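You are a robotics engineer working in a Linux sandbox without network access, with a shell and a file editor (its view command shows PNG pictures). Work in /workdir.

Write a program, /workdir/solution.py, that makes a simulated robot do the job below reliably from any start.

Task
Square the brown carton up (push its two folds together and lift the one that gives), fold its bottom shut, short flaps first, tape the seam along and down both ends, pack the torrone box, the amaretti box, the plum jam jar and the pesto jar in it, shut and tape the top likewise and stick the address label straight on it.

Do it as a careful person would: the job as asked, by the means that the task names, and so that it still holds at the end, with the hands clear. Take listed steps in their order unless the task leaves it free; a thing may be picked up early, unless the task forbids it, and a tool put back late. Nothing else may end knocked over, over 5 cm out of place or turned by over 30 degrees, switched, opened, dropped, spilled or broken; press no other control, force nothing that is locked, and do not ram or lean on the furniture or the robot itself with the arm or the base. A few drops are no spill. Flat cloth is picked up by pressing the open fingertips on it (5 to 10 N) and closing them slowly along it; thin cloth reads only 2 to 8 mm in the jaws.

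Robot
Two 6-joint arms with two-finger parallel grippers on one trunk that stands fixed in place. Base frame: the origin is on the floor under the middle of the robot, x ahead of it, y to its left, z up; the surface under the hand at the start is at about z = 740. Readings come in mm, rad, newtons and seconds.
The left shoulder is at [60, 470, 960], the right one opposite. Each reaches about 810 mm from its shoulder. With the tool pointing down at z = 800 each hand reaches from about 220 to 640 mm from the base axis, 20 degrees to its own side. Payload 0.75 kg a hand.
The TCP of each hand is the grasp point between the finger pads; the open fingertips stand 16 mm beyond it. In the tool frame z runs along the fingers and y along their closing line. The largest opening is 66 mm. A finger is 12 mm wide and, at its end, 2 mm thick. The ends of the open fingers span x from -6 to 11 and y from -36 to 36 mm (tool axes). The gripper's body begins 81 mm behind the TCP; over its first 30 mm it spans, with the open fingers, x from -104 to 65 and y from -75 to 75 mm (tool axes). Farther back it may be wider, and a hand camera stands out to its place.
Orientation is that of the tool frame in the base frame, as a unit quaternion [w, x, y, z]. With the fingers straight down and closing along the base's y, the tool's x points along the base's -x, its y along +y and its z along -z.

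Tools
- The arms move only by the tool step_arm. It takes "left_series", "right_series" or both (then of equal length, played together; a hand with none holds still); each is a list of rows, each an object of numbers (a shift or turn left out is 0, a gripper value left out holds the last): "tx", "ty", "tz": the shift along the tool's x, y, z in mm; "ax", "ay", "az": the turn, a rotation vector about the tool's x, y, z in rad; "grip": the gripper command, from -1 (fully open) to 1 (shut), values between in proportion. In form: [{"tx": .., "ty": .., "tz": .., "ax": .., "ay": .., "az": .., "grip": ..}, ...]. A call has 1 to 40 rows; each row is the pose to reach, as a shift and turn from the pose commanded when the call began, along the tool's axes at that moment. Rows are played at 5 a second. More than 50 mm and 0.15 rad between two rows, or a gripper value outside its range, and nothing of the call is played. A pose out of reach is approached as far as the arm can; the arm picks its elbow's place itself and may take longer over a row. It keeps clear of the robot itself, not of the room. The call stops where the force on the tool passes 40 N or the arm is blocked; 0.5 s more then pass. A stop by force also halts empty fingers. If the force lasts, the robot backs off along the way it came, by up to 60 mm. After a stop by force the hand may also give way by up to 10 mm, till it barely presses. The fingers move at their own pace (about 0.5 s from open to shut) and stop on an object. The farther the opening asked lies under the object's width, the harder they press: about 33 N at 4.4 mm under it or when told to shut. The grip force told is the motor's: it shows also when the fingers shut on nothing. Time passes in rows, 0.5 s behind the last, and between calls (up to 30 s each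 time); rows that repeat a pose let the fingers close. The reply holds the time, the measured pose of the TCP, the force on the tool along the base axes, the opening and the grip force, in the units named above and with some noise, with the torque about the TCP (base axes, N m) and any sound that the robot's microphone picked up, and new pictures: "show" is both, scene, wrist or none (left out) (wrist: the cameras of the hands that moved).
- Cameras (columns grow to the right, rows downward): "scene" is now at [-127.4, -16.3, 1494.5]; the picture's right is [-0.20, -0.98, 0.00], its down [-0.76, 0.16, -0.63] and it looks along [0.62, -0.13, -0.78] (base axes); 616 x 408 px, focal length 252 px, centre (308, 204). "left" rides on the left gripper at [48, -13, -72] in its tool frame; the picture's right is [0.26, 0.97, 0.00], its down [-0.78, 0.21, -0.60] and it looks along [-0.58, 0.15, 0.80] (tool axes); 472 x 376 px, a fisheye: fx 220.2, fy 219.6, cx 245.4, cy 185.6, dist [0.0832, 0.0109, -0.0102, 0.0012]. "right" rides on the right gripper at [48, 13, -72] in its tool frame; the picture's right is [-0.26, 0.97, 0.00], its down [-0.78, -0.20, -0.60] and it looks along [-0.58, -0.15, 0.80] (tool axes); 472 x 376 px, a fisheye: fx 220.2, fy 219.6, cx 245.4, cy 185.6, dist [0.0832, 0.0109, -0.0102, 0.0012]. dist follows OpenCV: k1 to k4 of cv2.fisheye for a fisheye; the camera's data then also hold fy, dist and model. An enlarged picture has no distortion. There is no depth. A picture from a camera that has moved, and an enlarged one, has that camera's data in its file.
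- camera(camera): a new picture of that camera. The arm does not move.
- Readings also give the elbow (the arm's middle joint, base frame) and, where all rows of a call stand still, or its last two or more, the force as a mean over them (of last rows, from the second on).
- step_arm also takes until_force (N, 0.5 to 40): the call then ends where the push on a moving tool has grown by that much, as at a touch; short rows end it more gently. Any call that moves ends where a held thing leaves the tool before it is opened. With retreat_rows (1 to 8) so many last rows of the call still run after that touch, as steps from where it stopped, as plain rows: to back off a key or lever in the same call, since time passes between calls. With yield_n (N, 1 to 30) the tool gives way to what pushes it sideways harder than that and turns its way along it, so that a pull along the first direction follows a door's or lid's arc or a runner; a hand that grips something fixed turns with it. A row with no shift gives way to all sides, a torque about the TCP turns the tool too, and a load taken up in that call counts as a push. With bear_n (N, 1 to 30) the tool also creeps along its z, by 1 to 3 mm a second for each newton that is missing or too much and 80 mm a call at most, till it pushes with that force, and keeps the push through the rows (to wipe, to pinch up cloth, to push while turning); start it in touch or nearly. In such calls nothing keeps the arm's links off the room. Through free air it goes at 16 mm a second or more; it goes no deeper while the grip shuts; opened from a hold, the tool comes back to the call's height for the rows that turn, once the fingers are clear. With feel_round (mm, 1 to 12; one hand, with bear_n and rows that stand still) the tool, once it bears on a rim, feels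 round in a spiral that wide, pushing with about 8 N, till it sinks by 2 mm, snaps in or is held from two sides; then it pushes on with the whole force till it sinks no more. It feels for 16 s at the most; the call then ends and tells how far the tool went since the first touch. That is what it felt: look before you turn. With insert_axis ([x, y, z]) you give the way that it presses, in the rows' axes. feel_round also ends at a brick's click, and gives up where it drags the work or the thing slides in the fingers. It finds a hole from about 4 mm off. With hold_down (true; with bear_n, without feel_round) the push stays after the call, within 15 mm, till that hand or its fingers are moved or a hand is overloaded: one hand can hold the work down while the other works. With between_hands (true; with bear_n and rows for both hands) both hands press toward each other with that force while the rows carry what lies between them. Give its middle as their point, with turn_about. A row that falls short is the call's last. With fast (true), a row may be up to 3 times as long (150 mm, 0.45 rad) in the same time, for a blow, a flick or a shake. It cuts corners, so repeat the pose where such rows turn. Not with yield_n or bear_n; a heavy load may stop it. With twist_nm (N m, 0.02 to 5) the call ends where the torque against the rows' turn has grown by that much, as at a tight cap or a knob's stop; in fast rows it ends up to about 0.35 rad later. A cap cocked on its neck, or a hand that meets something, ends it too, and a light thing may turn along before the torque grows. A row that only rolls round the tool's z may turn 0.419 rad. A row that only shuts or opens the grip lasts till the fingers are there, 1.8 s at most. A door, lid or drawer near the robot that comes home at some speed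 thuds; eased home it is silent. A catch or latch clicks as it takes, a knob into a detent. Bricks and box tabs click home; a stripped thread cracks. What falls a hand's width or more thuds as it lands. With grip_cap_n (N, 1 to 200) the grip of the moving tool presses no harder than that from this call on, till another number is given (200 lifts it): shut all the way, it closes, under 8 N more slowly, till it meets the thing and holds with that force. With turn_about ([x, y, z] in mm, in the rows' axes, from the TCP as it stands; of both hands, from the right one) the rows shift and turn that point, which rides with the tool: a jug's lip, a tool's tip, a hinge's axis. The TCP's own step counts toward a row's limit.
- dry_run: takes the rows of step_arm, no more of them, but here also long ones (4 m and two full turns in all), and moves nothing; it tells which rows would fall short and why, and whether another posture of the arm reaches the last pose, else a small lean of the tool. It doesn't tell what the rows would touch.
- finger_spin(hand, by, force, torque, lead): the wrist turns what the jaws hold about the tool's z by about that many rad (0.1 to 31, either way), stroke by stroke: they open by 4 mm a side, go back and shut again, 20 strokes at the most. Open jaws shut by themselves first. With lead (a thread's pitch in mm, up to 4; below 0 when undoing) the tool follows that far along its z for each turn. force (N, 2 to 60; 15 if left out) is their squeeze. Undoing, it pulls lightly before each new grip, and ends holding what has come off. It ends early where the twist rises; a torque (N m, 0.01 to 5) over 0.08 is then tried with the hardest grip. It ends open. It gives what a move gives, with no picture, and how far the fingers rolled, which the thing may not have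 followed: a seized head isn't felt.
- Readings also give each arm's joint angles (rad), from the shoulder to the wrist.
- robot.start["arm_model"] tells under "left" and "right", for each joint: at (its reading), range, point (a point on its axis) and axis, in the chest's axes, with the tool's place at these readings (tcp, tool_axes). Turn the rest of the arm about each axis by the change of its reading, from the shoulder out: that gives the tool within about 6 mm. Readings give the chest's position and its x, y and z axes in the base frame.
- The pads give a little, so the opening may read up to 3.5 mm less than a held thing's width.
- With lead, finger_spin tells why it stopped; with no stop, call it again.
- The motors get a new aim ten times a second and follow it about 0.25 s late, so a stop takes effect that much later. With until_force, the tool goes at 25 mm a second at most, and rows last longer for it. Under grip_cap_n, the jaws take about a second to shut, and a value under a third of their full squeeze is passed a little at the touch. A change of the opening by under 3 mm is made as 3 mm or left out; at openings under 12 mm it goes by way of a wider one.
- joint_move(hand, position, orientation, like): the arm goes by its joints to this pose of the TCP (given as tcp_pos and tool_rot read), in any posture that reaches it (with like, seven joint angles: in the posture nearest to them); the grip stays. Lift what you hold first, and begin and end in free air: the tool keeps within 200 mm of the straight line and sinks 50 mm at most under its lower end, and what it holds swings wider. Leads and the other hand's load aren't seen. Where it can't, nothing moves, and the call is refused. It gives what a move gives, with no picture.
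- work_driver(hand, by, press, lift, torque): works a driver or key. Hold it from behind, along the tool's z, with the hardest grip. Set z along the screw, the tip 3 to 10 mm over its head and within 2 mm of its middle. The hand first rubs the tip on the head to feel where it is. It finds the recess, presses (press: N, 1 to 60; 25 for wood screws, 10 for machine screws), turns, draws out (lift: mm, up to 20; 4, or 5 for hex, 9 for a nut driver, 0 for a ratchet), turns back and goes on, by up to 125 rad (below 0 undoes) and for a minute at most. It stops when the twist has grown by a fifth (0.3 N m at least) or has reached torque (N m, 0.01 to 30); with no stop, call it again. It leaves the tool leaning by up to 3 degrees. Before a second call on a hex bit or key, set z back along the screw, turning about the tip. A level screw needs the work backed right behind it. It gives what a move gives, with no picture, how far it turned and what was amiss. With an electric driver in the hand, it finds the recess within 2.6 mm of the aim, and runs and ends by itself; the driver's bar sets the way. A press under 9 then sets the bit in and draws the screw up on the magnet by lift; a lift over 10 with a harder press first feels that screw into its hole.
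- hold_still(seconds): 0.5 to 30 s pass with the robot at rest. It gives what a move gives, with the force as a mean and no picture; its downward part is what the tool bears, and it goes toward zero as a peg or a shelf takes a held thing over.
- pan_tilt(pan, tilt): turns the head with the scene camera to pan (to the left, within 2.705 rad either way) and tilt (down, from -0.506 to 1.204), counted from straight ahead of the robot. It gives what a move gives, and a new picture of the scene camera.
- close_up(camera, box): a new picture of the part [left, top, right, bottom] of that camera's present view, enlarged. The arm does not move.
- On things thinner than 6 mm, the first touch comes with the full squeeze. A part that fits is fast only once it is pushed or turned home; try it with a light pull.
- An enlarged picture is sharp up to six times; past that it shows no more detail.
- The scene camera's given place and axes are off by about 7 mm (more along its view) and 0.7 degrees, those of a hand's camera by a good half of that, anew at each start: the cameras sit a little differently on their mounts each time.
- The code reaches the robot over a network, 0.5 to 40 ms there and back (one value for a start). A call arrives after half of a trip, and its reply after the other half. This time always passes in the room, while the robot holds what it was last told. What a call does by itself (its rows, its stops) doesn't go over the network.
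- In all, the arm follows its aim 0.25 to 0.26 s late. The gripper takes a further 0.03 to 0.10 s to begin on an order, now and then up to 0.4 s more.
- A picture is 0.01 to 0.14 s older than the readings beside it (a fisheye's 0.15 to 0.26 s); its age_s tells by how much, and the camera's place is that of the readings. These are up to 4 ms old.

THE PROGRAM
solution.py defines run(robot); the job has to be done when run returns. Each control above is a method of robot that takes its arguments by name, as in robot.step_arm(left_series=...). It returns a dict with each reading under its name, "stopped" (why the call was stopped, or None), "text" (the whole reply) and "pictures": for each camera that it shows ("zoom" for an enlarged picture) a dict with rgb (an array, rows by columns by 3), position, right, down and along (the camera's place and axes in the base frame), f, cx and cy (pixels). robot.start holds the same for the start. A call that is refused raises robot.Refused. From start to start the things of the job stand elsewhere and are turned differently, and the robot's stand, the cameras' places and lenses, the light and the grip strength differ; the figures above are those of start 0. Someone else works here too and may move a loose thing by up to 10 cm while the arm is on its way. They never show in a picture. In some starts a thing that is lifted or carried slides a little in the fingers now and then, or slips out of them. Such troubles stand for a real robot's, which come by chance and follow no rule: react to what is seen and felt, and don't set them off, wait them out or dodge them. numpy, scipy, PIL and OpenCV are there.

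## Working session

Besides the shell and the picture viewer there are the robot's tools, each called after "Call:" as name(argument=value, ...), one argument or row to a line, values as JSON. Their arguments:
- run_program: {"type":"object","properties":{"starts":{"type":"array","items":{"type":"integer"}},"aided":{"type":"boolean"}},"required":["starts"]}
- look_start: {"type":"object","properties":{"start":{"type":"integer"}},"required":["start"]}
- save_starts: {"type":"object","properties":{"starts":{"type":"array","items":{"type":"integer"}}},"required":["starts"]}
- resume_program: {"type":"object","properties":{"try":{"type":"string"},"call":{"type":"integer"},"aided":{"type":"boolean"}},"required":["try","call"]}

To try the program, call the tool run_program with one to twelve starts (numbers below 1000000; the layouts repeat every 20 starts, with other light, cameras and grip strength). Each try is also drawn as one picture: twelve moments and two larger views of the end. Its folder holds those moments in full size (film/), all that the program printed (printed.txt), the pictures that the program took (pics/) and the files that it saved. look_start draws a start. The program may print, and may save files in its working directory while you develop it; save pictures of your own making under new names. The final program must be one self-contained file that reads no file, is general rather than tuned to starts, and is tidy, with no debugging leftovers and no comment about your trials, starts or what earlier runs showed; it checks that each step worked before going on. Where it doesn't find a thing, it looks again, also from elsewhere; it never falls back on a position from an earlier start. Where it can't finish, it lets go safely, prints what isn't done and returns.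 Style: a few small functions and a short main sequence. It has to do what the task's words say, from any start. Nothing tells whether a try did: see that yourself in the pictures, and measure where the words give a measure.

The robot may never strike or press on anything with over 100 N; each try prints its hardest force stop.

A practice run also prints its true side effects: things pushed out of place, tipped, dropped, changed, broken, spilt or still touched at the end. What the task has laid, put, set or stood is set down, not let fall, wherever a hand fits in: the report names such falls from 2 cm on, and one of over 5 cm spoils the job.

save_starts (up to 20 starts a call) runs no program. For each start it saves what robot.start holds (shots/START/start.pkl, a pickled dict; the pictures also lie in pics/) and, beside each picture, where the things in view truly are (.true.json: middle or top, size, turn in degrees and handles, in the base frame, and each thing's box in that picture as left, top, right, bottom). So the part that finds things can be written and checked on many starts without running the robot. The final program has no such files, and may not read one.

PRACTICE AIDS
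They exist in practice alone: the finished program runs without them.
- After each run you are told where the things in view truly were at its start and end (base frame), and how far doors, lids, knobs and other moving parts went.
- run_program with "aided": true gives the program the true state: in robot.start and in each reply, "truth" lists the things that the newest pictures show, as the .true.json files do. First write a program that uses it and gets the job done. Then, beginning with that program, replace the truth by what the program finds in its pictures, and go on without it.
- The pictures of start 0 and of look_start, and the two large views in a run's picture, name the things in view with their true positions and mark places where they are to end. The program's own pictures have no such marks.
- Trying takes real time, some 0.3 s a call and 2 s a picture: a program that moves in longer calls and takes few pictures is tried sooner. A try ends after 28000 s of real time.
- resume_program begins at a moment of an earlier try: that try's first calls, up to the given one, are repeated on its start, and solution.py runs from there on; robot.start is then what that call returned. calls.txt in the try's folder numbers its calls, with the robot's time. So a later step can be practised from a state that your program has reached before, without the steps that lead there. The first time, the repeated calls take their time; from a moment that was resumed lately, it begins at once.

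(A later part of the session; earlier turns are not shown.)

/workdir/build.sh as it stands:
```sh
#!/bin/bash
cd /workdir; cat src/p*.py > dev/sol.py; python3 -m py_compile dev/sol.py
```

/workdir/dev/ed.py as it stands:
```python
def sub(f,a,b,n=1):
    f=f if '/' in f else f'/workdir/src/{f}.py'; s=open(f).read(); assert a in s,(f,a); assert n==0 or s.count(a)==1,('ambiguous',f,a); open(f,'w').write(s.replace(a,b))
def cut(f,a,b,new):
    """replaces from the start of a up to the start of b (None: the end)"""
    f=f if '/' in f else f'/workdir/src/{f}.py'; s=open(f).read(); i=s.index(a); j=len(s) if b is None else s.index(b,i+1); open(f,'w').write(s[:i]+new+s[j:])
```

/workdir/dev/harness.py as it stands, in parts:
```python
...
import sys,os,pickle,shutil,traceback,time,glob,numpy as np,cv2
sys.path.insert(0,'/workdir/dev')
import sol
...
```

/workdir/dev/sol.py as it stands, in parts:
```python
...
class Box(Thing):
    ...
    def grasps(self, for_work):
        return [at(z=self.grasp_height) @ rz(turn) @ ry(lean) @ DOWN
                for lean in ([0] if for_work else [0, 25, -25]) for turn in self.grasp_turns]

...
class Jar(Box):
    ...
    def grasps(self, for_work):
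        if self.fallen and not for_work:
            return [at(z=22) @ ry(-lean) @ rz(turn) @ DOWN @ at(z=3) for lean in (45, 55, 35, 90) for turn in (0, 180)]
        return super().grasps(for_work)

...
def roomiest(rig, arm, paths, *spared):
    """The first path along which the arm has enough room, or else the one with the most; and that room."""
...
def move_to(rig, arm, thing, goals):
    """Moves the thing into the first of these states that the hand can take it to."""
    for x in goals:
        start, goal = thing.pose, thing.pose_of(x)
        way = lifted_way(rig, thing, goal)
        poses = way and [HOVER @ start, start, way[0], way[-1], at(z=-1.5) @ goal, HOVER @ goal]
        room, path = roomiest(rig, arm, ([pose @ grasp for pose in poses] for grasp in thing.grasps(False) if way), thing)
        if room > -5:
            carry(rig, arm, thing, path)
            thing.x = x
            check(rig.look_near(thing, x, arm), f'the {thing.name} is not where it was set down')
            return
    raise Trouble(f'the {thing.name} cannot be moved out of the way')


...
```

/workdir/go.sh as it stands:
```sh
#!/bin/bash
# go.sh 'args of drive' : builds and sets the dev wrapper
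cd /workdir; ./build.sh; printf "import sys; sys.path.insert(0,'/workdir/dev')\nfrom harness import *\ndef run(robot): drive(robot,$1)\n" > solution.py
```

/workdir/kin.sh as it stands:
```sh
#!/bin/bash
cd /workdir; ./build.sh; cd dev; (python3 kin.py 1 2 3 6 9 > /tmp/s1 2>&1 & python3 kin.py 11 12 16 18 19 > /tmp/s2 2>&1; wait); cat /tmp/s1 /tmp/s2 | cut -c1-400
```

```bash
cd /workdir; time ./kin.sh
```

```text
1 sim 1041s 478 calls cpu 27s [2 r:tape g=-0@1669 l:label=4@1685 l:torron=-1@1669 l:plum j=-0@1669 l:pesto =-0@1669] [21 l:bend=8@2180]
2 sim 1078s 498 calls cpu 34s [2 r:tape g=-5@1677 l:label=8@1686 l:torron=-1@1669 l:amaret=-6@1742 l:plum j=-0@1669 l:pesto =-0@1669] [8 l:label=4@1537] [10 l:trunk=5@1591] [20 l:label=4@1537]
3 sim 1065s 495 calls cpu 31s [2 r:tape g=-0@1669 l:torron=-1@1669 l:amaret=-6@1742 l:plum j=-0@1669 l:pesto =-0@1669] [10 l:trunk=5@1591]
6 sim 1065s 493 calls cpu 32s [2 r:tape g=-0@1669 l:torron=-1@1669 l:amaret=-1@1669 l:plum j=-0@1669 l:pesto =-0@1669] [10 l:trunk=5@1591]
9 sim 1061s 493 calls cpu 27s [2 r:tape g=-0@1669 l:torron=-1@1669 l:amaret=-6@1742 l:plum j=-0@1669 l:pesto =-0@1669] [10 l:trunk=5@1591]
11 sim 1073s 495 calls cpu 35s [2 r:tape g=-0@1669 l:trunk=8@1668 l:label=-1@1686 l:torron=-1@1669 l:amaret=-1@1669 l:plum j=-0@1669 l:pesto =-0@1669] [8 l:label=4@1537] [9 l:label=4@1300] [10 l:trunk=5@1591] [20 l:label=-1@2111] [21 l:trunk=0@2143]
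12 sim 1055s 488 calls cpu 28s [2 r:tape g=-0@1669 l:bend=3@1677 l:label=3@1668 l:torron=-1@1669 l:amaret=-1@1669 l:plum j=-0@1669 l:pesto =-0@1669]
16 sim 1057s 489 calls cpu 30s [2 r:tape g=-0@1669 l:torron=-1@1669 l:amaret=-1@1669 l:plum j=-0@1669 l:pesto =-0@1669] [10 l:trunk=5@1591]
18 sim 1074s 497 calls cpu 34s [2 r:tape g=-0@1669 l:label=3@1742 l:torron=-1@1669 l:amaret=-6@1742 l:plum j=-0@1669 l:pesto =-0@1669]
19 sim 1066s 493 calls cpu 27s [2 r:tape g=-0@1669 l:label=4@1742 l:torron=-1@1669 l:amaret=-6@1742 l:plum j=-0@1669 l:pesto =-0@1669] [3 l:label=4@1329] [8 l:label=4@1537] [9 l:label=4@1540] [10 l:trunk=5@1591] [20 l:label=4@2115]
real	2m33.699s
user	5m2.002s
sys	0m1.283s
```

```bash
cd /workdir; python3 - <<'EOF'
import sys; sys.path.insert(0,'/workdir/dev')
from ed import *
sub('p8',"""        room, path = roomiest(rig, arm, ([pose @ grasp for pose in poses] for grasp in thing.grasps(False) if way), thing)
""","""        paths = ([pose @ grasp for pose in poses] for grasp in thing.grasps(False) if way)
        room, path = roomiest(rig, arm, paths, thing)
""")
EOF
./go.sh "0,23,verbose=0,retry=True"; awk 'length>120' dev/sol.py; cat solution.py; cat dev/harness.py | head -120
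```

```text
import sys; sys.path.insert(0,'/workdir/dev')
from harness import *
def run(robot): drive(robot,0,23,verbose=0,retry=True)
"""dev wrapper round sol.py: logs calls, pictures and checkpoints; can begin at a checkpoint"""
import sys,os,pickle,shutil,traceback,time,glob,numpy as np,cv2
sys.path.insert(0,'/workdir/dev')
import sol
np.set_printoptions(precision=1,suppress=True,linewidth=220)
def say(*a):
    with open('say.txt','a') as f: print(*a,file=f)
class Log:
    def __init__(s,robot,n=0):
        s.r=robot; s.start=robot.start; s.Refused=robot.Refused; s.f=open('log.pkl','wb'); s.n=n; s.T={}; s.fresh=[]; s.t=0; s.put('start',{},robot.start)
    def put(s,name,kw,r):
        d={k:v for k,v in r.items() if k!='pictures'}; s.t=r.get('time',s.t)
        if 'left_wrist_force' in r: s.last=d
        if r.get('pictures'):
            s.fresh=[]
            for t in r.get('truth',[]): k=t['name'].replace('brown carton','C'); s.T[k]=t; s.fresh.append(k)
        if r.get('stopped'): say('  !! stopped',s.n,r['stopped'][:70])
        for k in r:
            if 'sound' in k or 'reach' in k: say('  !',s.n,k,str(r[k])[:150])
        pickle.dump((s.n,name,kw,d),s.f); s.f.flush()
    def __getattr__(s,name):
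        def call(**kw):
            try: r=getattr(s.r,name)(**kw)
            except s.Refused as e: say('  !! refused',s.n,name,str(e)[:200]); raise
            s.n+=1; s.put(name,kw,r); return r
        return call
def readlog(run):
    out=[];f=open(run+'/log.pkl','rb')
    while True:
        try: out.append(pickle.load(f))
        except EOFError: return out
class Pack(pickle.Pickler):
    def persistent_id(s,o): return 'robot' if isinstance(o,Log) else None
    def reducer_override(s,o):
        if isinstance(o,sol.Style): return type(None),()
        if isinstance(o,sol.Picture): return repic,(o.data,o.pose,o.balance)
        return NotImplemented
def repic(data,pose,balance): p=sol.Picture(data,np.eye(4),balance); p.pose=pose; return p
class Unpack(pickle.Unpickler):
    def find_class(s,m,n):
        if m=='sol' and not hasattr(sol,n): return sol.Thing
        return super().find_class(m,n)
    def persistent_load(s,k): return s.robot
def load(f,robot=None):
    u=Unpack(open(f,'rb')); u.robot=robot; d=u.load(); rig=d['rig']
    class R: start=pickle.load(open('/workdir/shots/0/start.pkl','rb'))
    new=sol.Rig(R)
    for k,v in new.__dict__.items():
        if k not in rig.__dict__: setattr(rig,k,v)
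        for a,b in zip(*(([v],[getattr(rig,k)]) if not isinstance(v,(list,tuple)) else (v,getattr(rig,k)))):
            if isinstance(a,(sol.Thing,sol.Arm)):
                for kk,vv in a.__dict__.items(): b.__dict__.setdefault(kk,vv)
    for g,n in zip(rig.goods,new.goods):
        g.__class__,g.colour,g.name,g.size=type(n),n.colour,n.name,n.size; [g.__dict__.pop(k,0) for k in ('style','spread','turns','region','enough')]
        if isinstance(g,sol.Jar) and g.x is not None and len(g.x)==3: g.x=np.r_[g.x,0]
    if np.shape(getattr(rig,'gun_home',0))==(4,4): rig.gun_home=np.r_[rig.gun_home[:2,3],sol.yaw_of(rig.gun_home)]
    if rig.gun.x is not None and len(rig.gun.x)==3: rig.gun.x=np.r_[rig.gun.x,0]
    if rig.gun.x is not None and rig.gun.x[3]>10: rig.gun.x[3]={180:1,90:2,270:3}[round(rig.gun.x[3])]
    if not hasattr(rig,'busy') and hasattr(rig,'opening_place'): rig.busy=sol.work_points(rig)
    if np.shape(getattr(rig,'gun_home',0))==(3,): rig.gun_home=np.r_[rig.gun_home,0]
    return d
def dump(f,**d): Pack(open(f,'wb')).dump(d)
def wrap(owner,name,after=None,before=None):
    f=getattr(owner,name)
    def g(*a,**k):
        if before: before(*a,**k)
        r=f(*a,**k)
        if after: after(r,*a,**k)
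        return r
    g.__name__=name; setattr(owner,name,g)
def mark(rig,tag):
    """a checkpoint that resume_program can begin from"""
    rig.wait(0.5); dump(f'ck_{tag}.pkl',rig=rig,n=rig.robot.n,t=rig.robot.t); say(f'== {tag} call {rig.robot.n} t {rig.robot.t:.0f} real {time.time()-T0:.0f}')
CON=[]; LAST=[0]; T0=time.time(); TAPING=(-204,34)
def begin(robot,ck=None):
    shutil.copy('/workdir/dev/sol.py','sol_used.py'); os.makedirs('shots',exist_ok=True); L=Log(robot)
    if ck:
        q=sol.vec(*robot.start['right_joint angles'],*robot.start['left_joint angles']).reshape(2,7)[:,sol.JOINTS]
        c=[load(f,L) for r in ck[0].split() for f in glob.glob(f"/workdir/runs/{r}*/ck_{ck[1]}.pkl")]
        d=min(c,key=lambda d:sol.norm(q-[d['rig'].right.q,d['rig'].left.q])+abs(d.get('t',robot.start['time'])-robot.start['time'])*1e-3); rig=d['rig']; L.n=d['n']
        if hasattr(rig,'taping_place'): rig.taping_place=sol.spot(rig.taping_place[0,3],*TAPING)
    else: rig=sol.Rig(L)
    def keep(p,rig,camera,data,fix):
        p.data['n']=L.n; d=dict(data); d['rgb']=cv2.imencode('.png',data['rgb'])[1]; hv=rig.head_view; rig.head_view=None
        dump(f'shots/{L.n:04d}.pkl',rig=rig,camera=camera,data=d,pose=p.pose,balance=p.balance,T={k:L.T[k] for k in L.fresh}); rig.head_view=hv
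    if 'FAKE' not in os.environ: wrap(sol.Rig,'picture',keep)
    return rig
def shot(f):
    d=load(f); d['data']['rgb']=cv2.imdecode(d['data']['rgb'],1); d['pic']=repic(d['data'],d['pose'],d['balance']); return d
def overlay(pic,parts,col=(255,0,0),im=None,k=1,hidden=()):
    if im is None: im=cv2.resize(pic.data['rgb'],None,fx=k,fy=k,interpolation=cv2.INTER_CUBIC)
    for u in pic.pixels(sol.outline(parts,pic.eye,4,hidden).points): cv2.circle(im,tuple(np.clip((u*k-.5)*16,-1e5,1e5).astype(int)),10,col,-1,cv2.LINE_AA,4)
    return im
def true_of(th,T):
    """the true x of a thing as far as the truth list gives it"""
    from sol import vec,rz,apply,norm,wrapped
    if isinstance(th,sol.Carton):
        if 'C' not in T: return None
        c,yaw=vec(*T['C']['centre']),T['C']['yaw']+90
        if th.stance in('flat','lying'): return np.r_[c[:2],yaw]
        yaw=wrapped(yaw-th.x[2],180)+th.x[2]; return min((np.r_[c[:2]+s*apply(rz(yaw),(81.7,0,0))[:2],yaw] for s in(1,-1)),key=lambda x:norm(x-th.x[:3]))
    if isinstance(th,sol.Gun):
        t=T.get('red tape gun'); return t and gun_state(t)[:3]
    if isinstance(th,sol.Label):
        t=T.get('address label'); return t and np.r_[t['centre'][:2],wrapped(t['yaw']+90-th.x[2],180)+th.x[2]]
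    t=T.get(th.name)
    if isinstance(th,sol.Box) and t: return np.r_[t['centre'][:2],th.x[2] if isinstance(th,sol.Jar) else wrapped(t['yaw']-th.x[2],180)+th.x[2]]
def gun_state(t):
    """the gun's true x, and how far the truth's points are from that resting pose"""
    g=sol.Gun(); P=sol.vec(t['centre'],t['handles'][0]); O=[]
    for r in range(len(g.restings)):
        Q=sol.apply(g.frame(sol.vec(0,0,t['yaw'],r)),[(-142,51,0),(-235.4,34,0)]); s=(P-Q)[0,:2]; O.append(np.r_[s,t['yaw'],r,np.abs(Q+np.r_[s,0]-P).max()])
    return min(O,key=lambda o:o[4])
def joints_of(T):
    ab=lambda n:''.join({'back':'k','bottom':'B'}.get(w,w[0]) for w in n.split()[1:-1])
    return ' '.join(f"{ab(n)}{t['now']:.0f}" for n,t in sorted(T.items()) if 'now' in t and abs(t['now'])>2.5)
def I(x): return '['+' '.join(f'{v:.0f}' for v in x)+']'
def watch(verbose=2):
    share=[0]; wrap(sol,'fit',lambda r,*a,**k:share.__setitem__(0,r[1]))
    def after(ok,rig,th,x,pic):
```

Call:
run_program(
  starts=[223,224,225,226,227,228,229,230,231,235,236,239],
)

```text
start 223: the program ran to its end; ended at 1284 s after 950 calls; force stops 0; side effects: none; picture: runs/099_start223/film.png
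truly, at the start (base frame, mm): brown carton middle [383.0, -190.0, 742.0], turned -107.0 degrees; torrone box middle [313.0, 34.0, 755.0], turned 51.0 degrees; brown carton inside top [336.0, -176.0, 823.0], turned -107.0 degrees; amaretti box middle [447.0, 56.0, 758.0], turned -80.0 degrees; plum jam jar middle [270.0, 156.0, 770.0], turned 31.0 degrees; pesto jar middle [434.0, 205.0, 770.0], turned 59.0 degrees; address label middle [558.0, 45.0, 815.0], turned -97.0 degrees; brown carton left wall middle [393.0, -156.0, 748.0], turned to 2.0 degrees (shut 90.0, open 0.0); brown carton left bottom flap middle [305.0, -129.0, 748.0], turned to 0.0 degrees (shut 90.0, open 0.0); brown carton left top flap middle [482.0, -183.0, 748.0], turned to 0.0 degrees (shut 90.0, open 0.0); brown carton front bottom flap middle [291.0, -162.0, 742.0], turned to 0.0 degrees (shut 90.0, open 0.0); brown carton front top flap middle [475.0, -218.0, 742.0], turned to 0.0 degrees (shut 90.0, open 0.0); brown carton back wall middle [337.0, -343.0, 751.0], turned to 178.0 degrees (shut 90.0, open 0.0); brown carton back bottom flap middle [244.0, -315.0, 751.0], turned to 0.0 degrees (shut 90.0, open 0.0); brown carton back top flap middle [429.0, -371.0, 751.0], turned to 0.0 degrees (shut 90.0, open 0.0); label feeder middle [584.0, 42.0, 777.0], turned -97.0 degrees
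truly, at the end (base frame, mm): brown carton middle [409.0, -151.0, 797.0], turned -59.0 degrees; address label middle [375.0, -179.0, 855.0], turned -150.0 degrees; brown carton right top flap middle [378.0, -262.0, 848.0], turned to 92.2 degrees (shut 90.0, open 0.0); red tape gun middle [449.0, -546.0, 769.0], turned -3.0 degrees; brown carton right wall middle [400.0, -296.0, 797.0], turned to 87.7 degrees (shut 90.0, open 0.0); brown carton back top flap middle [306.0, -219.0, 853.0], turned to 90.2 degrees (shut 90.0, open 0.0); brown carton front top flap middle [374.0, -172.0, 853.0], turned to 90.3 degrees (shut 90.0, open 0.0); brown carton back wall middle [272.0, -240.0, 797.0], turned to 92.3 degrees (shut 90.0, open 0.0); brown carton left top flap middle [302.0, -129.0, 849.0], turned to 90.0 degrees (shut 90.0, open 0.0)
truly, parts that move: brown carton left wall turns from 90 (shut) to 0 (open) degrees: 2 at the start, 2 to 135 on the way, 87.7 at the end; brown carton left bottom flap turns from 90 (shut) to 0 (open) degrees: 0 at the start, 0 to 163.1 on the way, 89.7 at the end; brown carton left top flap turns from 90 (shut) to 0 (open) degrees: 0 at the start, -111 to 143.7 on the way, 90 at the end; brown carton front bottom flap turns from 90 (shut) to 0 (open) degrees: 0 at the start, 0 to 90.5 on the way, 90 at the end; brown carton front top flap turns from 90 (shut) to 0 (open) degrees: 0 at the start, -105.7 to 90.3 on the way, 90.3 at the end; brown carton back wall turns from 90 (shut) to 0 (open) degrees: 178 at the start, 45 to 178 on the way, 92.3 at the end; brown carton back bottom flap turns from 90 (shut) to 0 (open) degrees: 0 at the start, 0 to 90.5 on the way, 90 at the end; brown carton back top flap turns from 90 (shut)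 to 0 (open) degrees: 0 at the start, -103.6 to 90.4 on the way, 90.2 at the end

start 224: the program ran to its end; ended at 1282 s after 920 calls; force stops 0; side effects: none; picture: runs/099_start224/film.png
truly, at the start (base frame, mm): brown carton middle [345.0, -70.0, 742.0], turned -90.0 degrees; torrone box middle [310.0, 145.0, 755.0], turned -89.0 degrees; brown carton inside top [295.0, -70.0, 823.0], turned -90.0 degrees; amaretti box middle [393.0, 140.0, 758.0], turned -89.0 degrees; plum jam jar middle [227.0, 105.0, 770.0], turned -90.0 degrees; pesto jar middle [364.0, 256.0, 770.0], turned -8.0 degrees; address label middle [505.0, 140.0, 815.0], turned -90.0 degrees; brown carton left wall middle [345.0, -35.0, 748.0], turned to 2.0 degrees (shut 90.0, open 0.0); brown carton back wall middle [345.0, -230.0, 751.0], turned to 178.0 degrees (shut 90.0, open 0.0); brown carton left bottom flap middle [253.0, -35.0, 748.0], turned to 0.0 degrees (shut 90.0, open 0.0); brown carton front bottom flap middle [249.0, -70.0, 742.0], turned to 0.0 degrees (shut 90.0, open 0.0); brown carton left top flap middle [437.0, -35.0, 748.0], turned to 0.0 degrees (shut 90.0, open 0.0); brown carton front top flap middle [441.0, -70.0, 742.0], turned to 0.0 degrees (shut 90.0, open 0.0); brown carton back bottom flap middle [249.0, -230.0, 751.0], turned to 0.0 degrees (shut 90.0, open 0.0); brown carton back top flap middle [441.0, -230.0, 751.0], turned to 0.0 degrees (shut 90.0, open 0.0); label feeder middle [531.0, 140.0, 777.0], turned -90.0 degrees
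truly, at the end (base frame, mm): brown carton middle [407.0, 19.0, 797.0], turned -87.0 degrees; address label middle [366.0, 11.0, 855.0], turned -177.0 degrees; red tape gun middle [369.0, -447.0, 769.0], turned 9.0 degrees; brown carton right wall middle [331.0, -105.0, 797.0], turned to 87.7 degrees (shut 90.0, open 0.0); label feeder middle [531.0, 140.0, 777.0], turned -90.0 degrees
truly, parts that move: brown carton left wall turns from 90 (shut) to 0 (open) degrees: 2 at the start, 2 to 135 on the way, 87.7 at the end; brown carton back wall turns from 90 (shut) to 0 (open) degrees: 178 at the start, 45 to 178 on the way, 92.3 at the end; brown carton left bottom flap turns from 90 (shut) to 0 (open) degrees: 0 at the start, 0 to 165 on the way, 89.7 at the end; brown carton front bottom flap turns from 90 (shut) to 0 (open) degrees: 0 at the start, -0.5 to 90.5 on the way, 90 at the end; brown carton left top flap turns from 90 (shut) to 0 (open) degrees: 0 at the start, -110.2 to 143.5 on the way, 90 at the end; brown carton front top flap turns from 90 (shut) to 0 (open) degrees: 0 at the start, -109.3 to 90.3 on the way, 90.3 at the end; brown carton back bottom flap turns from 90 (shut) to 0 (open) degrees: 0 at the start, -0.4 to 90.6 on the way, 90 at the end; brown carton back top flap turns from 90 (shut) to 0 (open) degrees: 0 at the start, -103.5 to 90.4 on the way, 90.2 at the end

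start 225: the program ran to its end; ended at 1280 s after 917 calls; force stops 0; side effects: none; picture: runs/099_start225/film.png
truly, at the start (base frame, mm): brown carton middle [360.0, -98.0, 742.0], turned -73.0 degrees; torrone box middle [411.0, 310.0, 755.0], turned -157.0 degrees; brown carton inside top [312.0, -112.0, 823.0], turned -73.0 degrees; amaretti box middle [520.0, 127.0, 758.0], turned -88.0 degrees; plum jam jar middle [419.0, 104.0, 770.0], turned 80.0 degrees; pesto jar middle [322.0, 118.0, 770.0], turned 150.0 degrees; address label middle [607.0, 115.0, 815.0], turned -98.0 degrees; brown carton left wall middle [350.0, -64.0, 748.0], turned to 2.0 degrees (shut 90.0, open 0.0); brown carton left bottom flap middle [261.0, -91.0, 748.0], turned to 0.0 degrees (shut 90.0, open 0.0); brown carton front bottom flap middle [267.0, -126.0, 742.0], turned to 0.0 degrees (shut 90.0, open 0.0); brown carton left top flap middle [438.0, -38.0, 748.0], turned to 0.0 degrees (shut 90.0, open 0.0); brown carton front top flap middle [452.0, -71.0, 742.0], turned to 0.0 degrees (shut 90.0, open 0.0); brown carton back wall middle [405.0, -251.0, 751.0], turned to 178.0 degrees (shut 90.0, open 0.0); brown carton back bottom flap middle [313.0, -279.0, 751.0], turned to 0.0 degrees (shut 90.0, open 0.0); brown carton back top flap middle [498.0, -224.0, 751.0], turned to 0.0 degrees (shut 90.0, open 0.0); label feeder middle [632.0, 112.0, 777.0], turned -98.0 degrees
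truly, at the end (base frame, mm): brown carton middle [436.0, -152.0, 797.0], turned -57.0 degrees; address label middle [406.0, -178.0, 855.0], turned -147.0 degrees; brown carton right top flap middle [408.0, -263.0, 848.0], turned to 92.2 degrees (shut 90.0, open 0.0); brown carton right wall middle [431.0, -297.0, 797.0], turned to 87.7 degrees (shut 90.0, open 0.0); red tape gun middle [523.0, -437.0, 769.0], turned 12.0 degrees; brown carton back top flap middle [336.0, -223.0, 853.0], turned to 90.3 degrees (shut 90.0, open 0.0); brown carton back wall middle [301.0, -245.0, 797.0], turned to 92.3 degrees (shut 90.0, open 0.0); brown carton front top flap middle [402.0, -174.0, 853.0], turned to 90.3 degrees (shut 90.0, open 0.0); brown carton left top flap middle [329.0, -133.0, 849.0], turned to 90.0 degrees (shut 90.0, open 0.0)
truly, parts that move: brown carton left wall turns from 90 (shut) to 0 (open) degrees: 2 at the start, 2 to 135 on the way, 87.7 at the end; brown carton left bottom flap turns from 90 (shut) to 0 (open) degrees: 0 at the start, 0 to 160.6 on the way, 89.7 at the end; brown carton front bottom flap turns from 90 (shut) to 0 (open) degrees: 0 at the start, 0 to 90.5 on the way, 90 at the end; brown carton left top flap turns from 90 (shut) to 0 (open) degrees: 0 at the start, -108.3 to 143.5 on the way, 90 at the end; brown carton front top flap turns from 90 (shut) to 0 (open) degrees: 0 at the start, -103.3 to 90.3 on the way, 90.3 at the end; brown carton back wall turns from 90 (shut) to 0 (open) degrees: 178 at the start, 45 to 178 on the way, 92.3 at the end; brown carton back bottom flap turns from 90 (shut) to 0 (open) degrees: 0 at the start, 0 to 90.6 on the way, 90 at the end; brown carton back top flap turns from 90 (shut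) to 0 (open) degrees: 0 at the start, -107.1 to 90.4 on the way, 90.3 at the end

start 226: the program ran to its end; ended at 601 s after 455 calls; force stops 0; side effects: none; picture: runs/099_start226/film.png
truly, at the start (base frame, mm): brown carton middle [372.0, -134.0, 742.0], turned -99.0 degrees; torrone box middle [318.0, 86.0, 755.0], turned -98.0 degrees; brown carton inside top [323.0, -126.0, 823.0], turned -99.0 degrees; amaretti box middle [368.0, 254.0, 758.0], turned 61.0 degrees; plum jam jar middle [399.0, 83.0, 770.0], turned -1.0 degrees; pesto jar middle [232.0, 165.0, 770.0], turned -177.0 degrees; address label middle [506.0, 173.0, 815.0], turned -90.0 degrees; label feeder middle [532.0, 173.0, 777.0], turned -90.0 degrees; brown carton left wall middle [377.0, -99.0, 748.0], turned to 2.0 degrees (shut 90.0, open 0.0); brown carton left bottom flap middle [286.0, -85.0, 748.0], turned to 0.0 degrees (shut 90.0, open 0.0); brown carton front bottom flap middle [277.0, -119.0, 742.0], turned to 0.0 degrees (shut 90.0, open 0.0); brown carton left top flap middle [469.0, -113.0, 748.0], turned to 0.0 degrees (shut 90.0, open 0.0); brown carton front top flap middle [467.0, -148.0, 742.0], turned to 0.0 degrees (shut 90.0, open 0.0); brown carton back wall middle [348.0, -292.0, 751.0], turned to 178.0 degrees (shut 90.0, open 0.0); brown carton back bottom flap middle [253.0, -277.0, 751.0], turned to 0.0 degrees (shut 90.0, open 0.0); leaflet middle [625.0, -162.0, 873.0], turned -95.0 degrees
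truly, at the end (base frame, mm): brown carton middle [261.0, 11.0, 876.0], turned -88.0 degrees; torrone box middle [585.0, 444.0, 755.0], turned -180.0 degrees; brown carton inside top [343.0, 14.0, 926.0], turned -88.0 degrees; amaretti box middle [433.0, 441.0, 758.0], turned 0.0 degrees; plum jam jar middle [584.0, 353.0, 770.0], turned -1.0 degrees; pesto jar middle [316.0, 443.0, 770.0], turned -177.0 degrees; address label middle [506.0, 173.0, 815.0], turned -90.0 degrees; red tape gun middle [431.0, -578.0, 769.0], turned 15.0 degrees; brown carton left wall middle [339.0, 129.0, 876.0], turned to 88.4 degrees (shut 90.0, open 0.0); brown carton right wall middle [347.0, -105.0, 876.0], turned to 88.4 degrees (shut 90.0, open 0.0); brown carton left bottom flap middle [339.0, 89.0, 920.0], turned to 101.4 degrees (shut 90.0, open 0.0); label feeder middle [532.0, 173.0, 777.0], turned -90.0 degrees; brown carton right bottom flap middle [347.0, -65.0, 921.0], turned to 100.3 degrees (shut 90.0, open 0.0); brown carton left top flap middle [339.0, 129.0, 784.0], turned to -0.0 degrees (shut 90.0, open 0.0); leaflet middle [625.0, -162.0, 873.0], turned -95.0 degrees; brown carton right top flap middle [347.0, -105.0, 784.0], turned to 0.0 degrees (shut 90.0, open 0.0)
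truly, parts that move: brown carton left wall turns from 90 (shut) to 0 (open) degrees: 2 at the start, 2 to 135 on the way, 88.4 at the end; brown carton left bottom flap turns from 90 (shut) to 0 (open) degrees: 0 at the start, 0 to 166.1 on the way, 101.4 at the end; brown carton front bottom flap turns from 90 (shut) to 0 (open) degrees: 0 at the start, -0.4 to 0.2 on the way, -0.4 at the end; brown carton left top flap turns from 90 (shut) to 0 (open) degrees: 0 at the start, 0 to 0 on the way, -0 at the end; brown carton front top flap turns from 90 (shut) to 0 (open) degrees: 0 at the start, 0 to 0.2 on the way, 0.2 at the end; brown carton back wall turns from 90 (shut) to 0 (open) degrees: 178 at the start, 45 to 178 on the way, 91.6 at the end; brown carton back bottom flap turns from 90 (shut) to 0 (open) degrees: 0 at the start, -0.2 to 0 on the way, -0.2 at the end; brown carton back top flap turns from 90 (shut) to 0 (open) degrees: 0 at the start, 0 to 0.7 on the way, 0.1 at the end

start 227: the program ran to its end; ended at 1259 s after 933 calls; force stops 0; side effects: none; picture: runs/099_start227/film.png
truly, at the start (base frame, mm): brown carton middle [445.0, -120.0, 742.0], turned -90.0 degrees; torrone box middle [485.0, 195.0, 755.0], turned 174.0 degrees; brown carton inside top [395.0, -120.0, 823.0], turned -90.0 degrees; amaretti box middle [493.0, 90.0, 758.0], turned -89.0 degrees; plum jam jar middle [405.0, 52.0, 770.0], turned 145.0 degrees; pesto jar middle [337.0, 182.0, 770.0], turned -23.0 degrees; address label middle [605.0, 90.0, 815.0], turned -90.0 degrees; brown carton left bottom flap middle [353.0, -85.0, 748.0], turned to 0.0 degrees (shut 90.0, open 0.0); brown carton front bottom flap middle [349.0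, -120.0, 742.0], turned to 0.0 degrees (shut 90.0, open 0.0); brown carton back bottom flap middle [349.0, -280.0, 751.0], turned to 0.0 degrees (shut 90.0, open 0.0); brown carton left wall middle [445.0, -85.0, 748.0], turned to 2.0 degrees (shut 90.0, open 0.0); brown carton back wall middle [445.0, -280.0, 751.0], turned to 178.0 degrees (shut 90.0, open 0.0); label feeder middle [631.0, 90.0, 777.0], turned -90.0 degrees; brown carton left top flap middle [537.0, -85.0, 748.0], turned to 0.0 degrees (shut 90.0, open 0.0); brown carton front top flap middle [541.0, -120.0, 742.0], turned to 0.0 degrees (shut 90.0, open 0.0)
truly, at the end (base frame, mm): brown carton middle [430.0, -156.0, 797.0], turned -58.0 degrees; address label middle [401.0, -184.0, 855.0], turned -149.0 degrees; brown carton right top flap middle [401.0, -267.0, 848.0], turned to 92.3 degrees (shut 90.0, open 0.0); red tape gun middle [470.0, -498.0, 769.0], turned 8.0 degrees; brown carton right wall middle [424.0, -301.0, 797.0], turned to 87.6 degrees (shut 90.0, open 0.0); brown carton back top flap middle [329.0, -226.0, 853.0], turned to 90.2 degrees (shut 90.0, open 0.0); brown carton back wall middle [295.0, -247.0, 797.0], turned to 92.4 degrees (shut 90.0, open 0.0); brown carton front top flap middle [396.0, -177.0, 853.0], turned to 90.3 degrees (shut 90.0, open 0.0); brown carton left top flap middle [324.0, -136.0, 849.0], turned to 90.0 degrees (shut 90.0, open 0.0)
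truly, parts that move: brown carton left bottom flap turns from 90 (shut) to 0 (open) degrees: 0 at the start, 0 to 162.9 on the way, 89.7 at the end; brown carton front bottom flap turns from 90 (shut) to 0 (open) degrees: 0 at the start, 0 to 90.5 on the way, 90 at the end; brown carton back bottom flap turns from 90 (shut) to 0 (open) degrees: 0 at the start, 0 to 90.6 on the way, 90 at the end; brown carton left wall turns from 90 (shut) to 0 (open) degrees: 2 at the start, 2 to 135 on the way, 87.6 at the end; brown carton back wall turns from 90 (shut) to 0 (open) degrees: 178 at the start, 45 to 178 on the way, 92.4 at the end; brown carton left top flap turns from 90 (shut) to 0 (open) degrees: 0 at the start, -108.8 to 143.7 on the way, 90 at the end; brown carton front top flap turns from 90 (shut) to 0 (open) degrees: 0 at the start, -105 to 90.3 on the way, 90.3 at the end; brown carton back top flap turns from 90 (shut) to 0 (open) degrees: 0 at the start, -107.2 to 90.3 on the way, 90.2 at the end

start 228: the program ran to its end; ended at 1621 s after 981 calls; force stops 0; side effects: none; picture: runs/099_start228/film.png
truly, at the start (base frame, mm): brown carton middle [345.0, -170.0, 742.0], turned -90.0 degrees; torrone box middle [272.0, 0.0, 755.0], turned -12.0 degrees; brown carton inside top [295.0, -170.0, 823.0], turned -90.0 degrees; amaretti box middle [393.0, 40.0, 758.0], turned -89.0 degrees; plum jam jar middle [376.0, 163.0, 770.0], turned -15.0 degrees; pesto jar middle [238.0, 108.0, 770.0], turned -164.0 degrees; address label middle [505.0, 40.0, 815.0], turned -90.0 degrees; brown carton back wall middle [345.0, -330.0, 751.0], turned to 178.0 degrees (shut 90.0, open 0.0); brown carton left wall middle [345.0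, -135.0, 748.0], turned to 2.0 degrees (shut 90.0, open 0.0); brown carton back top flap middle [441.0, -330.0, 751.0], turned to 0.0 degrees (shut 90.0, open 0.0); brown carton back bottom flap middle [249.0, -330.0, 751.0], turned to 0.0 degrees (shut 90.0, open 0.0); brown carton front top flap middle [441.0, -170.0, 742.0], turned to 0.0 degrees (shut 90.0, open 0.0); brown carton front bottom flap middle [249.0, -170.0, 742.0], turned to 0.0 degrees (shut 90.0, open 0.0); brown carton left top flap middle [437.0, -135.0, 748.0], turned to 0.0 degrees (shut 90.0, open 0.0); brown carton left bottom flap middle [253.0, -135.0, 748.0], turned to 0.0 degrees (shut 90.0, open 0.0); red tape gun middle [369.0, -546.0, 769.0], turned 10.0 degrees
truly, at the end (base frame, mm): brown carton middle [408.0, -153.0, 797.0], turned -58.0 degrees; torrone box middle [382.0, -265.0, 762.0], turned 33.0 degrees; amaretti box middle [296.0, -124.0, 765.0], turned 32.0 degrees; plum jam jar middle [380.0, -176.0, 774.0], turned 16.0 degrees; pesto jar middle [314.0, -218.0, 774.0], turned -132.0 degrees; address label middle [505.0, 40.0, 815.0], turned -90.0 degrees; brown carton right top flap middle [379.0, -262.0, 848.0], turned to 92.3 degrees (shut 90.0, open 0.0); brown carton right wall middle [401.0, -296.0, 797.0], turned to 88.9 degrees (shut 90.0, open 0.0); red tape gun middle [602.0, -466.0, 789.0], turned 158.0 degrees; brown carton back top flap middle [296.0, -226.0, 880.0], turned to 48.4 degrees (shut 90.0, open 0.0); brown carton front top flap middle [382.0, -169.0, 880.0], turned to 48.0 degrees (shut 90.0, open 0.0); brown carton back wall middle [270.0, -242.0, 797.0], turned to 91.1 degrees (shut 90.0, open 0.0); brown carton left top flap middle [299.0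, -133.0, 851.0], turned to 87.8 degrees (shut 90.0, open 0.0); brown carton front bottom flap middle [373.0, -174.0, 742.0], turned to 90.0 degrees (shut 90.0, open 0.0)
truly, parts that move: brown carton back wall turns from 90 (shut) to 0 (open) degrees: 178 at the start, 45 to 178 on the way, 91.1 at the end; brown carton left wall turns from 90 (shut) to 0 (open) degrees: 2 at the start, 2 to 135 on the way, 88.9 at the end; brown carton back top flap turns from 90 (shut) to 0 (open) degrees: 0 at the start, -103.4 to 90.4 on the way, 48.4 at the end; brown carton back bottom flap turns from 90 (shut) to 0 (open) degrees: 0 at the start, 0 to 90.9 on the way, 90 at the end; brown carton front top flap turns from 90 (shut) to 0 (open) degrees: 0 at the start, -104.5 to 90.4 on the way, 48 at the end; brown carton front bottom flap turns from 90 (shut) to 0 (open) degrees: 0 at the start, 0 to 90.7 on the way, 90 at the end; brown carton left top flap turns from 90 (shut) to 0 (open) degrees: 0 at the start, -105.1 to 143.7 on the way, 87.8 at the end; brown carton left bottom flap turns from 90 (shut) to 0 (open) degrees: 0 at the start, 0 to 162.7 on the way, 89.7 at the end

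start 229: the program ran to its end; ended at 1245 s after 894 calls; force stops 0; side effects: none; picture: runs/099_start229/film.png
truly, at the start (base frame, mm): brown carton middle [459.0, -55.0, 742.0], turned -91.0 degrees; torrone box middle [362.0, 163.0, 755.0], turned -100.0 degrees; brown carton inside top [409.0, -54.0, 823.0], turned -91.0 degrees; amaretti box middle [469.0, 149.0, 758.0], turned -90.0 degrees; plum jam jar middle [280.0, 98.0, 770.0], turned 72.0 degrees; pesto jar middle [277.0, 253.0, 770.0], turned -102.0 degrees; address label middle [601.0, 145.0, 815.0], turned -63.0 degrees; brown carton back bottom flap middle [360.0, -213.0, 751.0], turned to 0.0 degrees (shut 90.0, open 0.0); brown carton front bottom flap middle [362.0, -54.0, 742.0], turned to 0.0 degrees (shut 90.0, open 0.0); brown carton left bottom flap middle [367.0, -19.0, 748.0], turned to 0.0 degrees (shut 90.0, open 0.0); brown carton back wall middle [456.0, -215.0, 751.0], turned to 178.0 degrees (shut 90.0, open 0.0); brown carton left wall middle [459.0, -20.0, 748.0], turned to 2.0 degrees (shut 90.0, open 0.0); brown carton back top flap middle [552.0, -217.0, 751.0], turned to 0.0 degrees (shut 90.0, open 0.0); brown carton front top flap middle [555.0, -57.0, 742.0], turned to 0.0 degrees (shut 90.0, open 0.0); brown carton left top flap middle [552.0, -22.0, 748.0], turned to 0.0 degrees (shut 90.0, open 0.0); label feeder middle [624.0, 157.0, 777.0], turned -63.0 degrees
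truly, at the end (base frame, mm): brown carton middle [406.0, -152.0, 797.0], turned -58.0 degrees; address label middle [376.0, -178.0, 855.0], turned -148.0 degrees; red tape gun middle [444.0, -488.0, 769.0], turned 31.0 degrees; brown carton right top flap middle [378.0, -263.0, 848.0], turned to 92.2 degrees (shut 90.0, open 0.0); brown carton right wall middle [401.0, -297.0, 797.0], turned to 87.7 degrees (shut 90.0, open 0.0); brown carton back top flap middle [305.0, -223.0, 853.0], turned to 90.1 degrees (shut 90.0, open 0.0); brown carton front top flap middle [371.0, -174.0, 853.0], turned to 90.3 degrees (shut 90.0, open 0.0); brown carton back wall middle [271.0, -245.0, 797.0], turned to 92.3 degrees (shut 90.0, open 0.0); brown carton left top flap middle [299.0, -133.0, 849.0], turned to 90.0 degrees (shut 90.0, open 0.0)
truly, parts that move: brown carton back bottom flap turns from 90 (shut) to 0 (open) degrees: 0 at the start, 0 to 90.6 on the way, 90 at the end; brown carton front bottom flap turns from 90 (shut) to 0 (open) degrees: 0 at the start, 0 to 90.5 on the way, 90 at the end; brown carton left bottom flap turns from 90 (shut) to 0 (open) degrees: 0 at the start, 0 to 162.5 on the way, 89.7 at the end; brown carton back wall turns from 90 (shut) to 0 (open) degrees: 178 at the start, 45 to 178 on the way, 92.3 at the end; brown carton left wall turns from 90 (shut) to 0 (open) degrees: 2 at the start, 2 to 135 on the way, 87.7 at the end; brown carton back top flap turns from 90 (shut) to 0 (open) degrees: 0 at the start, -103.5 to 90.4 on the way, 90.1 at the end; brown carton front top flap turns from 90 (shut) to 0 (open) degrees: 0 at the start, -104 to 90.3 on the way, 90.3 at the end; brown carton left top flap turns from 90 (shut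) to 0 (open) degrees: 0 at the start, -109.7 to 143.6 on the way, 90 at the end

start 230: the program ran to its end; ended at 1250 s after 908 calls; force stops 0; side effects: none; picture: runs/099_start230/film.png
truly, at the start (base frame, mm): brown carton middle [345.0, -155.0, 742.0], turned -71.0 degrees; torrone box middle [410.0, 77.0, 755.0], turned -87.0 degrees; brown carton inside top [298.0, -171.0, 823.0], turned -71.0 degrees; amaretti box middle [430.0, 256.0, 758.0], turned 142.0 degrees; plum jam jar middle [287.0, 43.0, 770.0], turned -85.0 degrees; pesto jar middle [267.0, 129.0, 770.0], turned -108.0 degrees; address label middle [580.0, 117.0, 815.0], turned -76.0 degrees; brown carton left wall middle [334.0, -121.0, 748.0], turned to 2.0 degrees (shut 90.0, open 0.0); brown carton left bottom flap middle [246.0, -151.0, 748.0], turned to 0.0 degrees (shut 90.0, open 0.0); brown carton front bottom flap middle [253.0, -185.0, 742.0], turned to 0.0 degrees (shut 90.0, open 0.0); brown carton left top flap middle [421.0, -92.0, 748.0], turned to 0.0 degrees (shut 90.0, open 0.0); brown carton front top flap middle [436.0, -124.0, 742.0], turned to 0.0 degrees (shut 90.0, open 0.0); brown carton back wall middle [396.0, -306.0, 751.0], turned to 178.0 degrees (shut 90.0, open 0.0); brown carton back bottom flap middle [304.0, -337.0, 751.0], turned to 0.0 degrees (shut 90.0, open 0.0); label feeder middle [605.0, 123.0, 777.0], turned -76.0 degrees; brown carton back top flap middle [487.0, -276.0, 751.0], turned to 0.0 degrees (shut 90.0, open 0.0)
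truly, at the end (base frame, mm): brown carton middle [408.0, -155.0, 797.0], turned -59.0 degrees; address label middle [373.0, -176.0, 855.0], turned -149.0 degrees; brown carton right top flap middle [378.0, -266.0, 848.0], turned to 92.1 degrees (shut 90.0, open 0.0); red tape gun middle [464.0, -511.0, 769.0], turned 17.0 degrees; brown carton right wall middle [400.0, -300.0, 797.0], turned to 87.7 degrees (shut 90.0, open 0.0); brown carton back top flap middle [306.0, -224.0, 853.0], turned to 90.2 degrees (shut 90.0, open 0.0); brown carton front top flap middle [373.0, -176.0, 853.0], turned to 90.3 degrees (shut 90.0, open 0.0); brown carton back wall middle [271.0, -245.0, 797.0], turned to 92.3 degrees (shut 90.0, open 0.0); brown carton left top flap middle [301.0, -134.0, 849.0], turned to 90.0 degrees (shut 90.0, open 0.0)
truly, parts that move: brown carton left wall turns from 90 (shut) to 0 (open) degrees: 2 at the start, 2 to 135 on the way, 87.7 at the end; brown carton left bottom flap turns from 90 (shut) to 0 (open) degrees: 0 at the start, 0 to 163.1 on the way, 89.7 at the end; brown carton front bottom flap turns from 90 (shut) to 0 (open) degrees: 0 at the start, 0 to 90.5 on the way, 90 at the end; brown carton left top flap turns from 90 (shut) to 0 (open) degrees: 0 at the start, -111.5 to 143.5 on the way, 90 at the end; brown carton front top flap turns from 90 (shut) to 0 (open) degrees: 0 at the start, -106.6 to 90.3 on the way, 90.3 at the end; brown carton back wall turns from 90 (shut) to 0 (open) degrees: 178 at the start, 45 to 178 on the way, 92.3 at the end; brown carton back bottom flap turns from 90 (shut) to 0 (open) degrees: 0 at the start, 0 to 90.6 on the way, 90 at the end; brown carton back top flap turns from 90 (shut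) to 0 (open) degrees: 0 at the start, -103.8 to 90.4 on the way, 90.2 at the end

start 231: the program ran to its end; ended at 1276 s after 924 calls; force stops 0; side effects: none; picture: runs/099_start231/film.png
truly, at the start (base frame, mm): brown carton middle [328.0, -266.0, 742.0], turned -74.0 degrees; torrone box middle [367.0, -11.0, 755.0], turned -99.0 degrees; brown carton inside top [280.0, -280.0, 823.0], turned -74.0 degrees; amaretti box middle [261.0, 157.0, 758.0], turned 171.0 degrees; plum jam jar middle [226.0, -59.0, 770.0], turned -86.0 degrees; pesto jar middle [222.0, 56.0, 770.0], turned -177.0 degrees; address label middle [500.0, 86.0, 815.0], turned -103.0 degrees; brown carton back wall middle [372.0, -420.0, 751.0], turned to 178.0 degrees (shut 90.0, open 0.0); brown carton left wall middle [318.0, -233.0, 748.0], turned to 2.0 degrees (shut 90.0, open 0.0); brown carton back top flap middle [464.0, -394.0, 751.0], turned to 0.0 degrees (shut 90.0, open 0.0); brown carton front top flap middle [421.0, -240.0, 742.0], turned to 0.0 degrees (shut 90.0, open 0.0); brown carton back bottom flap middle [279.0, -447.0, 751.0], turned to 0.0 degrees (shut 90.0, open 0.0); brown carton left top flap middle [407.0, -207.0, 748.0], turned to 0.0 degrees (shut 90.0, open 0.0); label feeder middle [526.0, 80.0, 777.0], turned -103.0 degrees; brown carton front bottom flap middle [235.0, -293.0, 742.0], turned to 0.0 degrees (shut 90.0, open 0.0); brown carton left bottom flap middle [229.0, -258.0, 748.0], turned to 0.0 degrees (shut 90.0, open 0.0)
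truly, at the end (base frame, mm): brown carton middle [408.0, -150.0, 797.0], turned -57.0 degrees; address label middle [382.0, -177.0, 855.0], turned -147.0 degrees; brown carton right top flap middle [381.0, -262.0, 848.0], turned to 92.3 degrees (shut 90.0, open 0.0); brown carton right wall middle [404.0, -295.0, 797.0], turned to 87.6 degrees (shut 90.0, open 0.0); red tape gun middle [403.0, -611.0, 769.0], turned 6.0 degrees; brown carton back top flap middle [308.0, -222.0, 853.0], turned to 90.2 degrees (shut 90.0, open 0.0); brown carton front top flap middle [374.0, -172.0, 853.0], turned to 90.3 degrees (shut 90.0, open 0.0); brown carton back wall middle [274.0, -243.0, 797.0], turned to 92.4 degrees (shut 90.0, open 0.0); leaflet middle [711.0, -356.0, 873.0], turned -92.0 degrees; brown carton left top flap middle [301.0, -132.0, 849.0], turned to 90.0 degrees (shut 90.0, open 0.0)
truly, parts that move: brown carton back wall turns from 90 (shut) to 0 (open) degrees: 178 at the start, 45 to 178 on the way, 92.4 at the end; brown carton left wall turns from 90 (shut) to 0 (open) degrees: 2 at the start, 2 to 135 on the way, 87.6 at the end; brown carton back top flap turns from 90 (shut) to 0 (open) degrees: 0 at the start, -103.4 to 90.3 on the way, 90.2 at the end; brown carton front top flap turns from 90 (shut) to 0 (open) degrees: 0 at the start, -104 to 90.3 on the way, 90.3 at the end; brown carton back bottom flap turns from 90 (shut) to 0 (open) degrees: 0 at the start, 0 to 90.6 on the way, 90 at the end; brown carton left top flap turns from 90 (shut) to 0 (open) degrees: 0 at the start, -109.1 to 143.8 on the way, 90 at the end; brown carton front bottom flap turns from 90 (shut) to 0 (open) degrees: 0 at the start, 0 to 90.5 on the way, 90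 at the end; brown carton left bottom flap turns from 90 (shut) to 0 (open) degrees: 0 at the start, 0 to 161.2 on the way, 89.7 at the end

start 235: the program ran to its end; ended at 1224 s after 897 calls; force stops 0; side effects: none; picture: runs/099_start235/film.png
truly, at the start (base frame, mm): torrone box middle [618.0, 194.0, 755.0], turned -11.0 degrees; brown carton inside top [374.0, -116.0, 823.0], turned -94.0 degrees; amaretti box middle [468.0, 131.0, 758.0], turned -84.0 degrees; plum jam jar middle [358.0, 101.0, 770.0], turned -87.0 degrees; pesto jar middle [365.0, 257.0, 770.0], turned -32.0 degrees; address label middle [592.0, 60.0, 815.0], turned -103.0 degrees; brown carton left bottom flap middle [334.0, -78.0, 748.0], turned to 0.0 degrees (shut 90.0, open 0.0); brown carton front bottom flap middle [328.0, -112.0, 742.0], turned to 0.0 degrees (shut 90.0, open 0.0); brown carton left wall middle [426.0, -84.0, 748.0], turned to 2.0 degrees (shut 90.0, open 0.0); brown carton back bottom flap middle [316.0, -272.0, 751.0], turned to 0.0 degrees (shut 90.0, open 0.0); brown carton back wall middle [412.0, -279.0, 751.0], turned to 178.0 degrees (shut 90.0, open 0.0); brown carton left top flap middle [519.0, -91.0, 748.0], turned to 0.0 degrees (shut 90.0, open 0.0); brown carton front top flap middle [520.0, -126.0, 742.0], turned to 0.0 degrees (shut 90.0, open 0.0); brown carton back top flap middle [508.0, -286.0, 751.0], turned to 0.0 degrees (shut 90.0, open 0.0); label feeder middle [617.0, 55.0, 777.0], turned -103.0 degrees; red tape gun middle [452.0, -467.0, 769.0], turned 9.0 degrees
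truly, at the end (base frame, mm): brown carton middle [433.0, -150.0, 797.0], turned -56.0 degrees; address label middle [400.0, -179.0, 855.0], turned -147.0 degrees; brown carton right top flap middle [408.0, -262.0, 848.0], turned to 92.2 degrees (shut 90.0, open 0.0); red tape gun middle [453.0, -466.0, 769.0], turned 8.0 degrees; brown carton right wall middle [431.0, -295.0, 797.0], turned to 87.7 degrees (shut 90.0, open 0.0); brown carton back top flap middle [334.0, -224.0, 853.0], turned to 90.2 degrees (shut 90.0, open 0.0); brown carton back wall middle [300.0, -246.0, 797.0], turned to 92.3 degrees (shut 90.0, open 0.0); brown carton front top flap middle [399.0, -173.0, 853.0], turned to 90.3 degrees (shut 90.0, open 0.0); brown carton left top flap middle [325.0, -134.0, 849.0], turned to 90.0 degrees (shut 90.0, open 0.0)
truly, parts that move: brown carton left bottom flap turns from 90 (shut) to 0 (open) degrees: 0 at the start, 0 to 167 on the way, 89.7 at the end; brown carton front bottom flap turns from 90 (shut) to 0 (open) degrees: 0 at the start, 0 to 90.6 on the way, 90 at the end; brown carton left wall turns from 90 (shut) to 0 (open) degrees: 2 at the start, 2 to 135 on the way, 87.7 at the end; brown carton back bottom flap turns from 90 (shut) to 0 (open) degrees: 0 at the start, 0 to 90.5 on the way, 90 at the end; brown carton back wall turns from 90 (shut) to 0 (open) degrees: 178 at the start, 45 to 178 on the way, 92.3 at the end; brown carton left top flap turns from 90 (shut) to 0 (open) degrees: 0 at the start, -107.3 to 143.5 on the way, 90 at the end; brown carton front top flap turns from 90 (shut) to 0 (open) degrees: 0 at the start, -106.6 to 90.3 on the way, 90.3 at the end; brown carton back top flap turns from 90 (shut) to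 0 (open) degrees: 0 at the start, -105.9 to 90.4 on the way, 90.2 at the end

start 236: the program ran to its end; ended at 1267 s after 937 calls; force stops 0; side effects: none; picture: runs/099_start236/film.png
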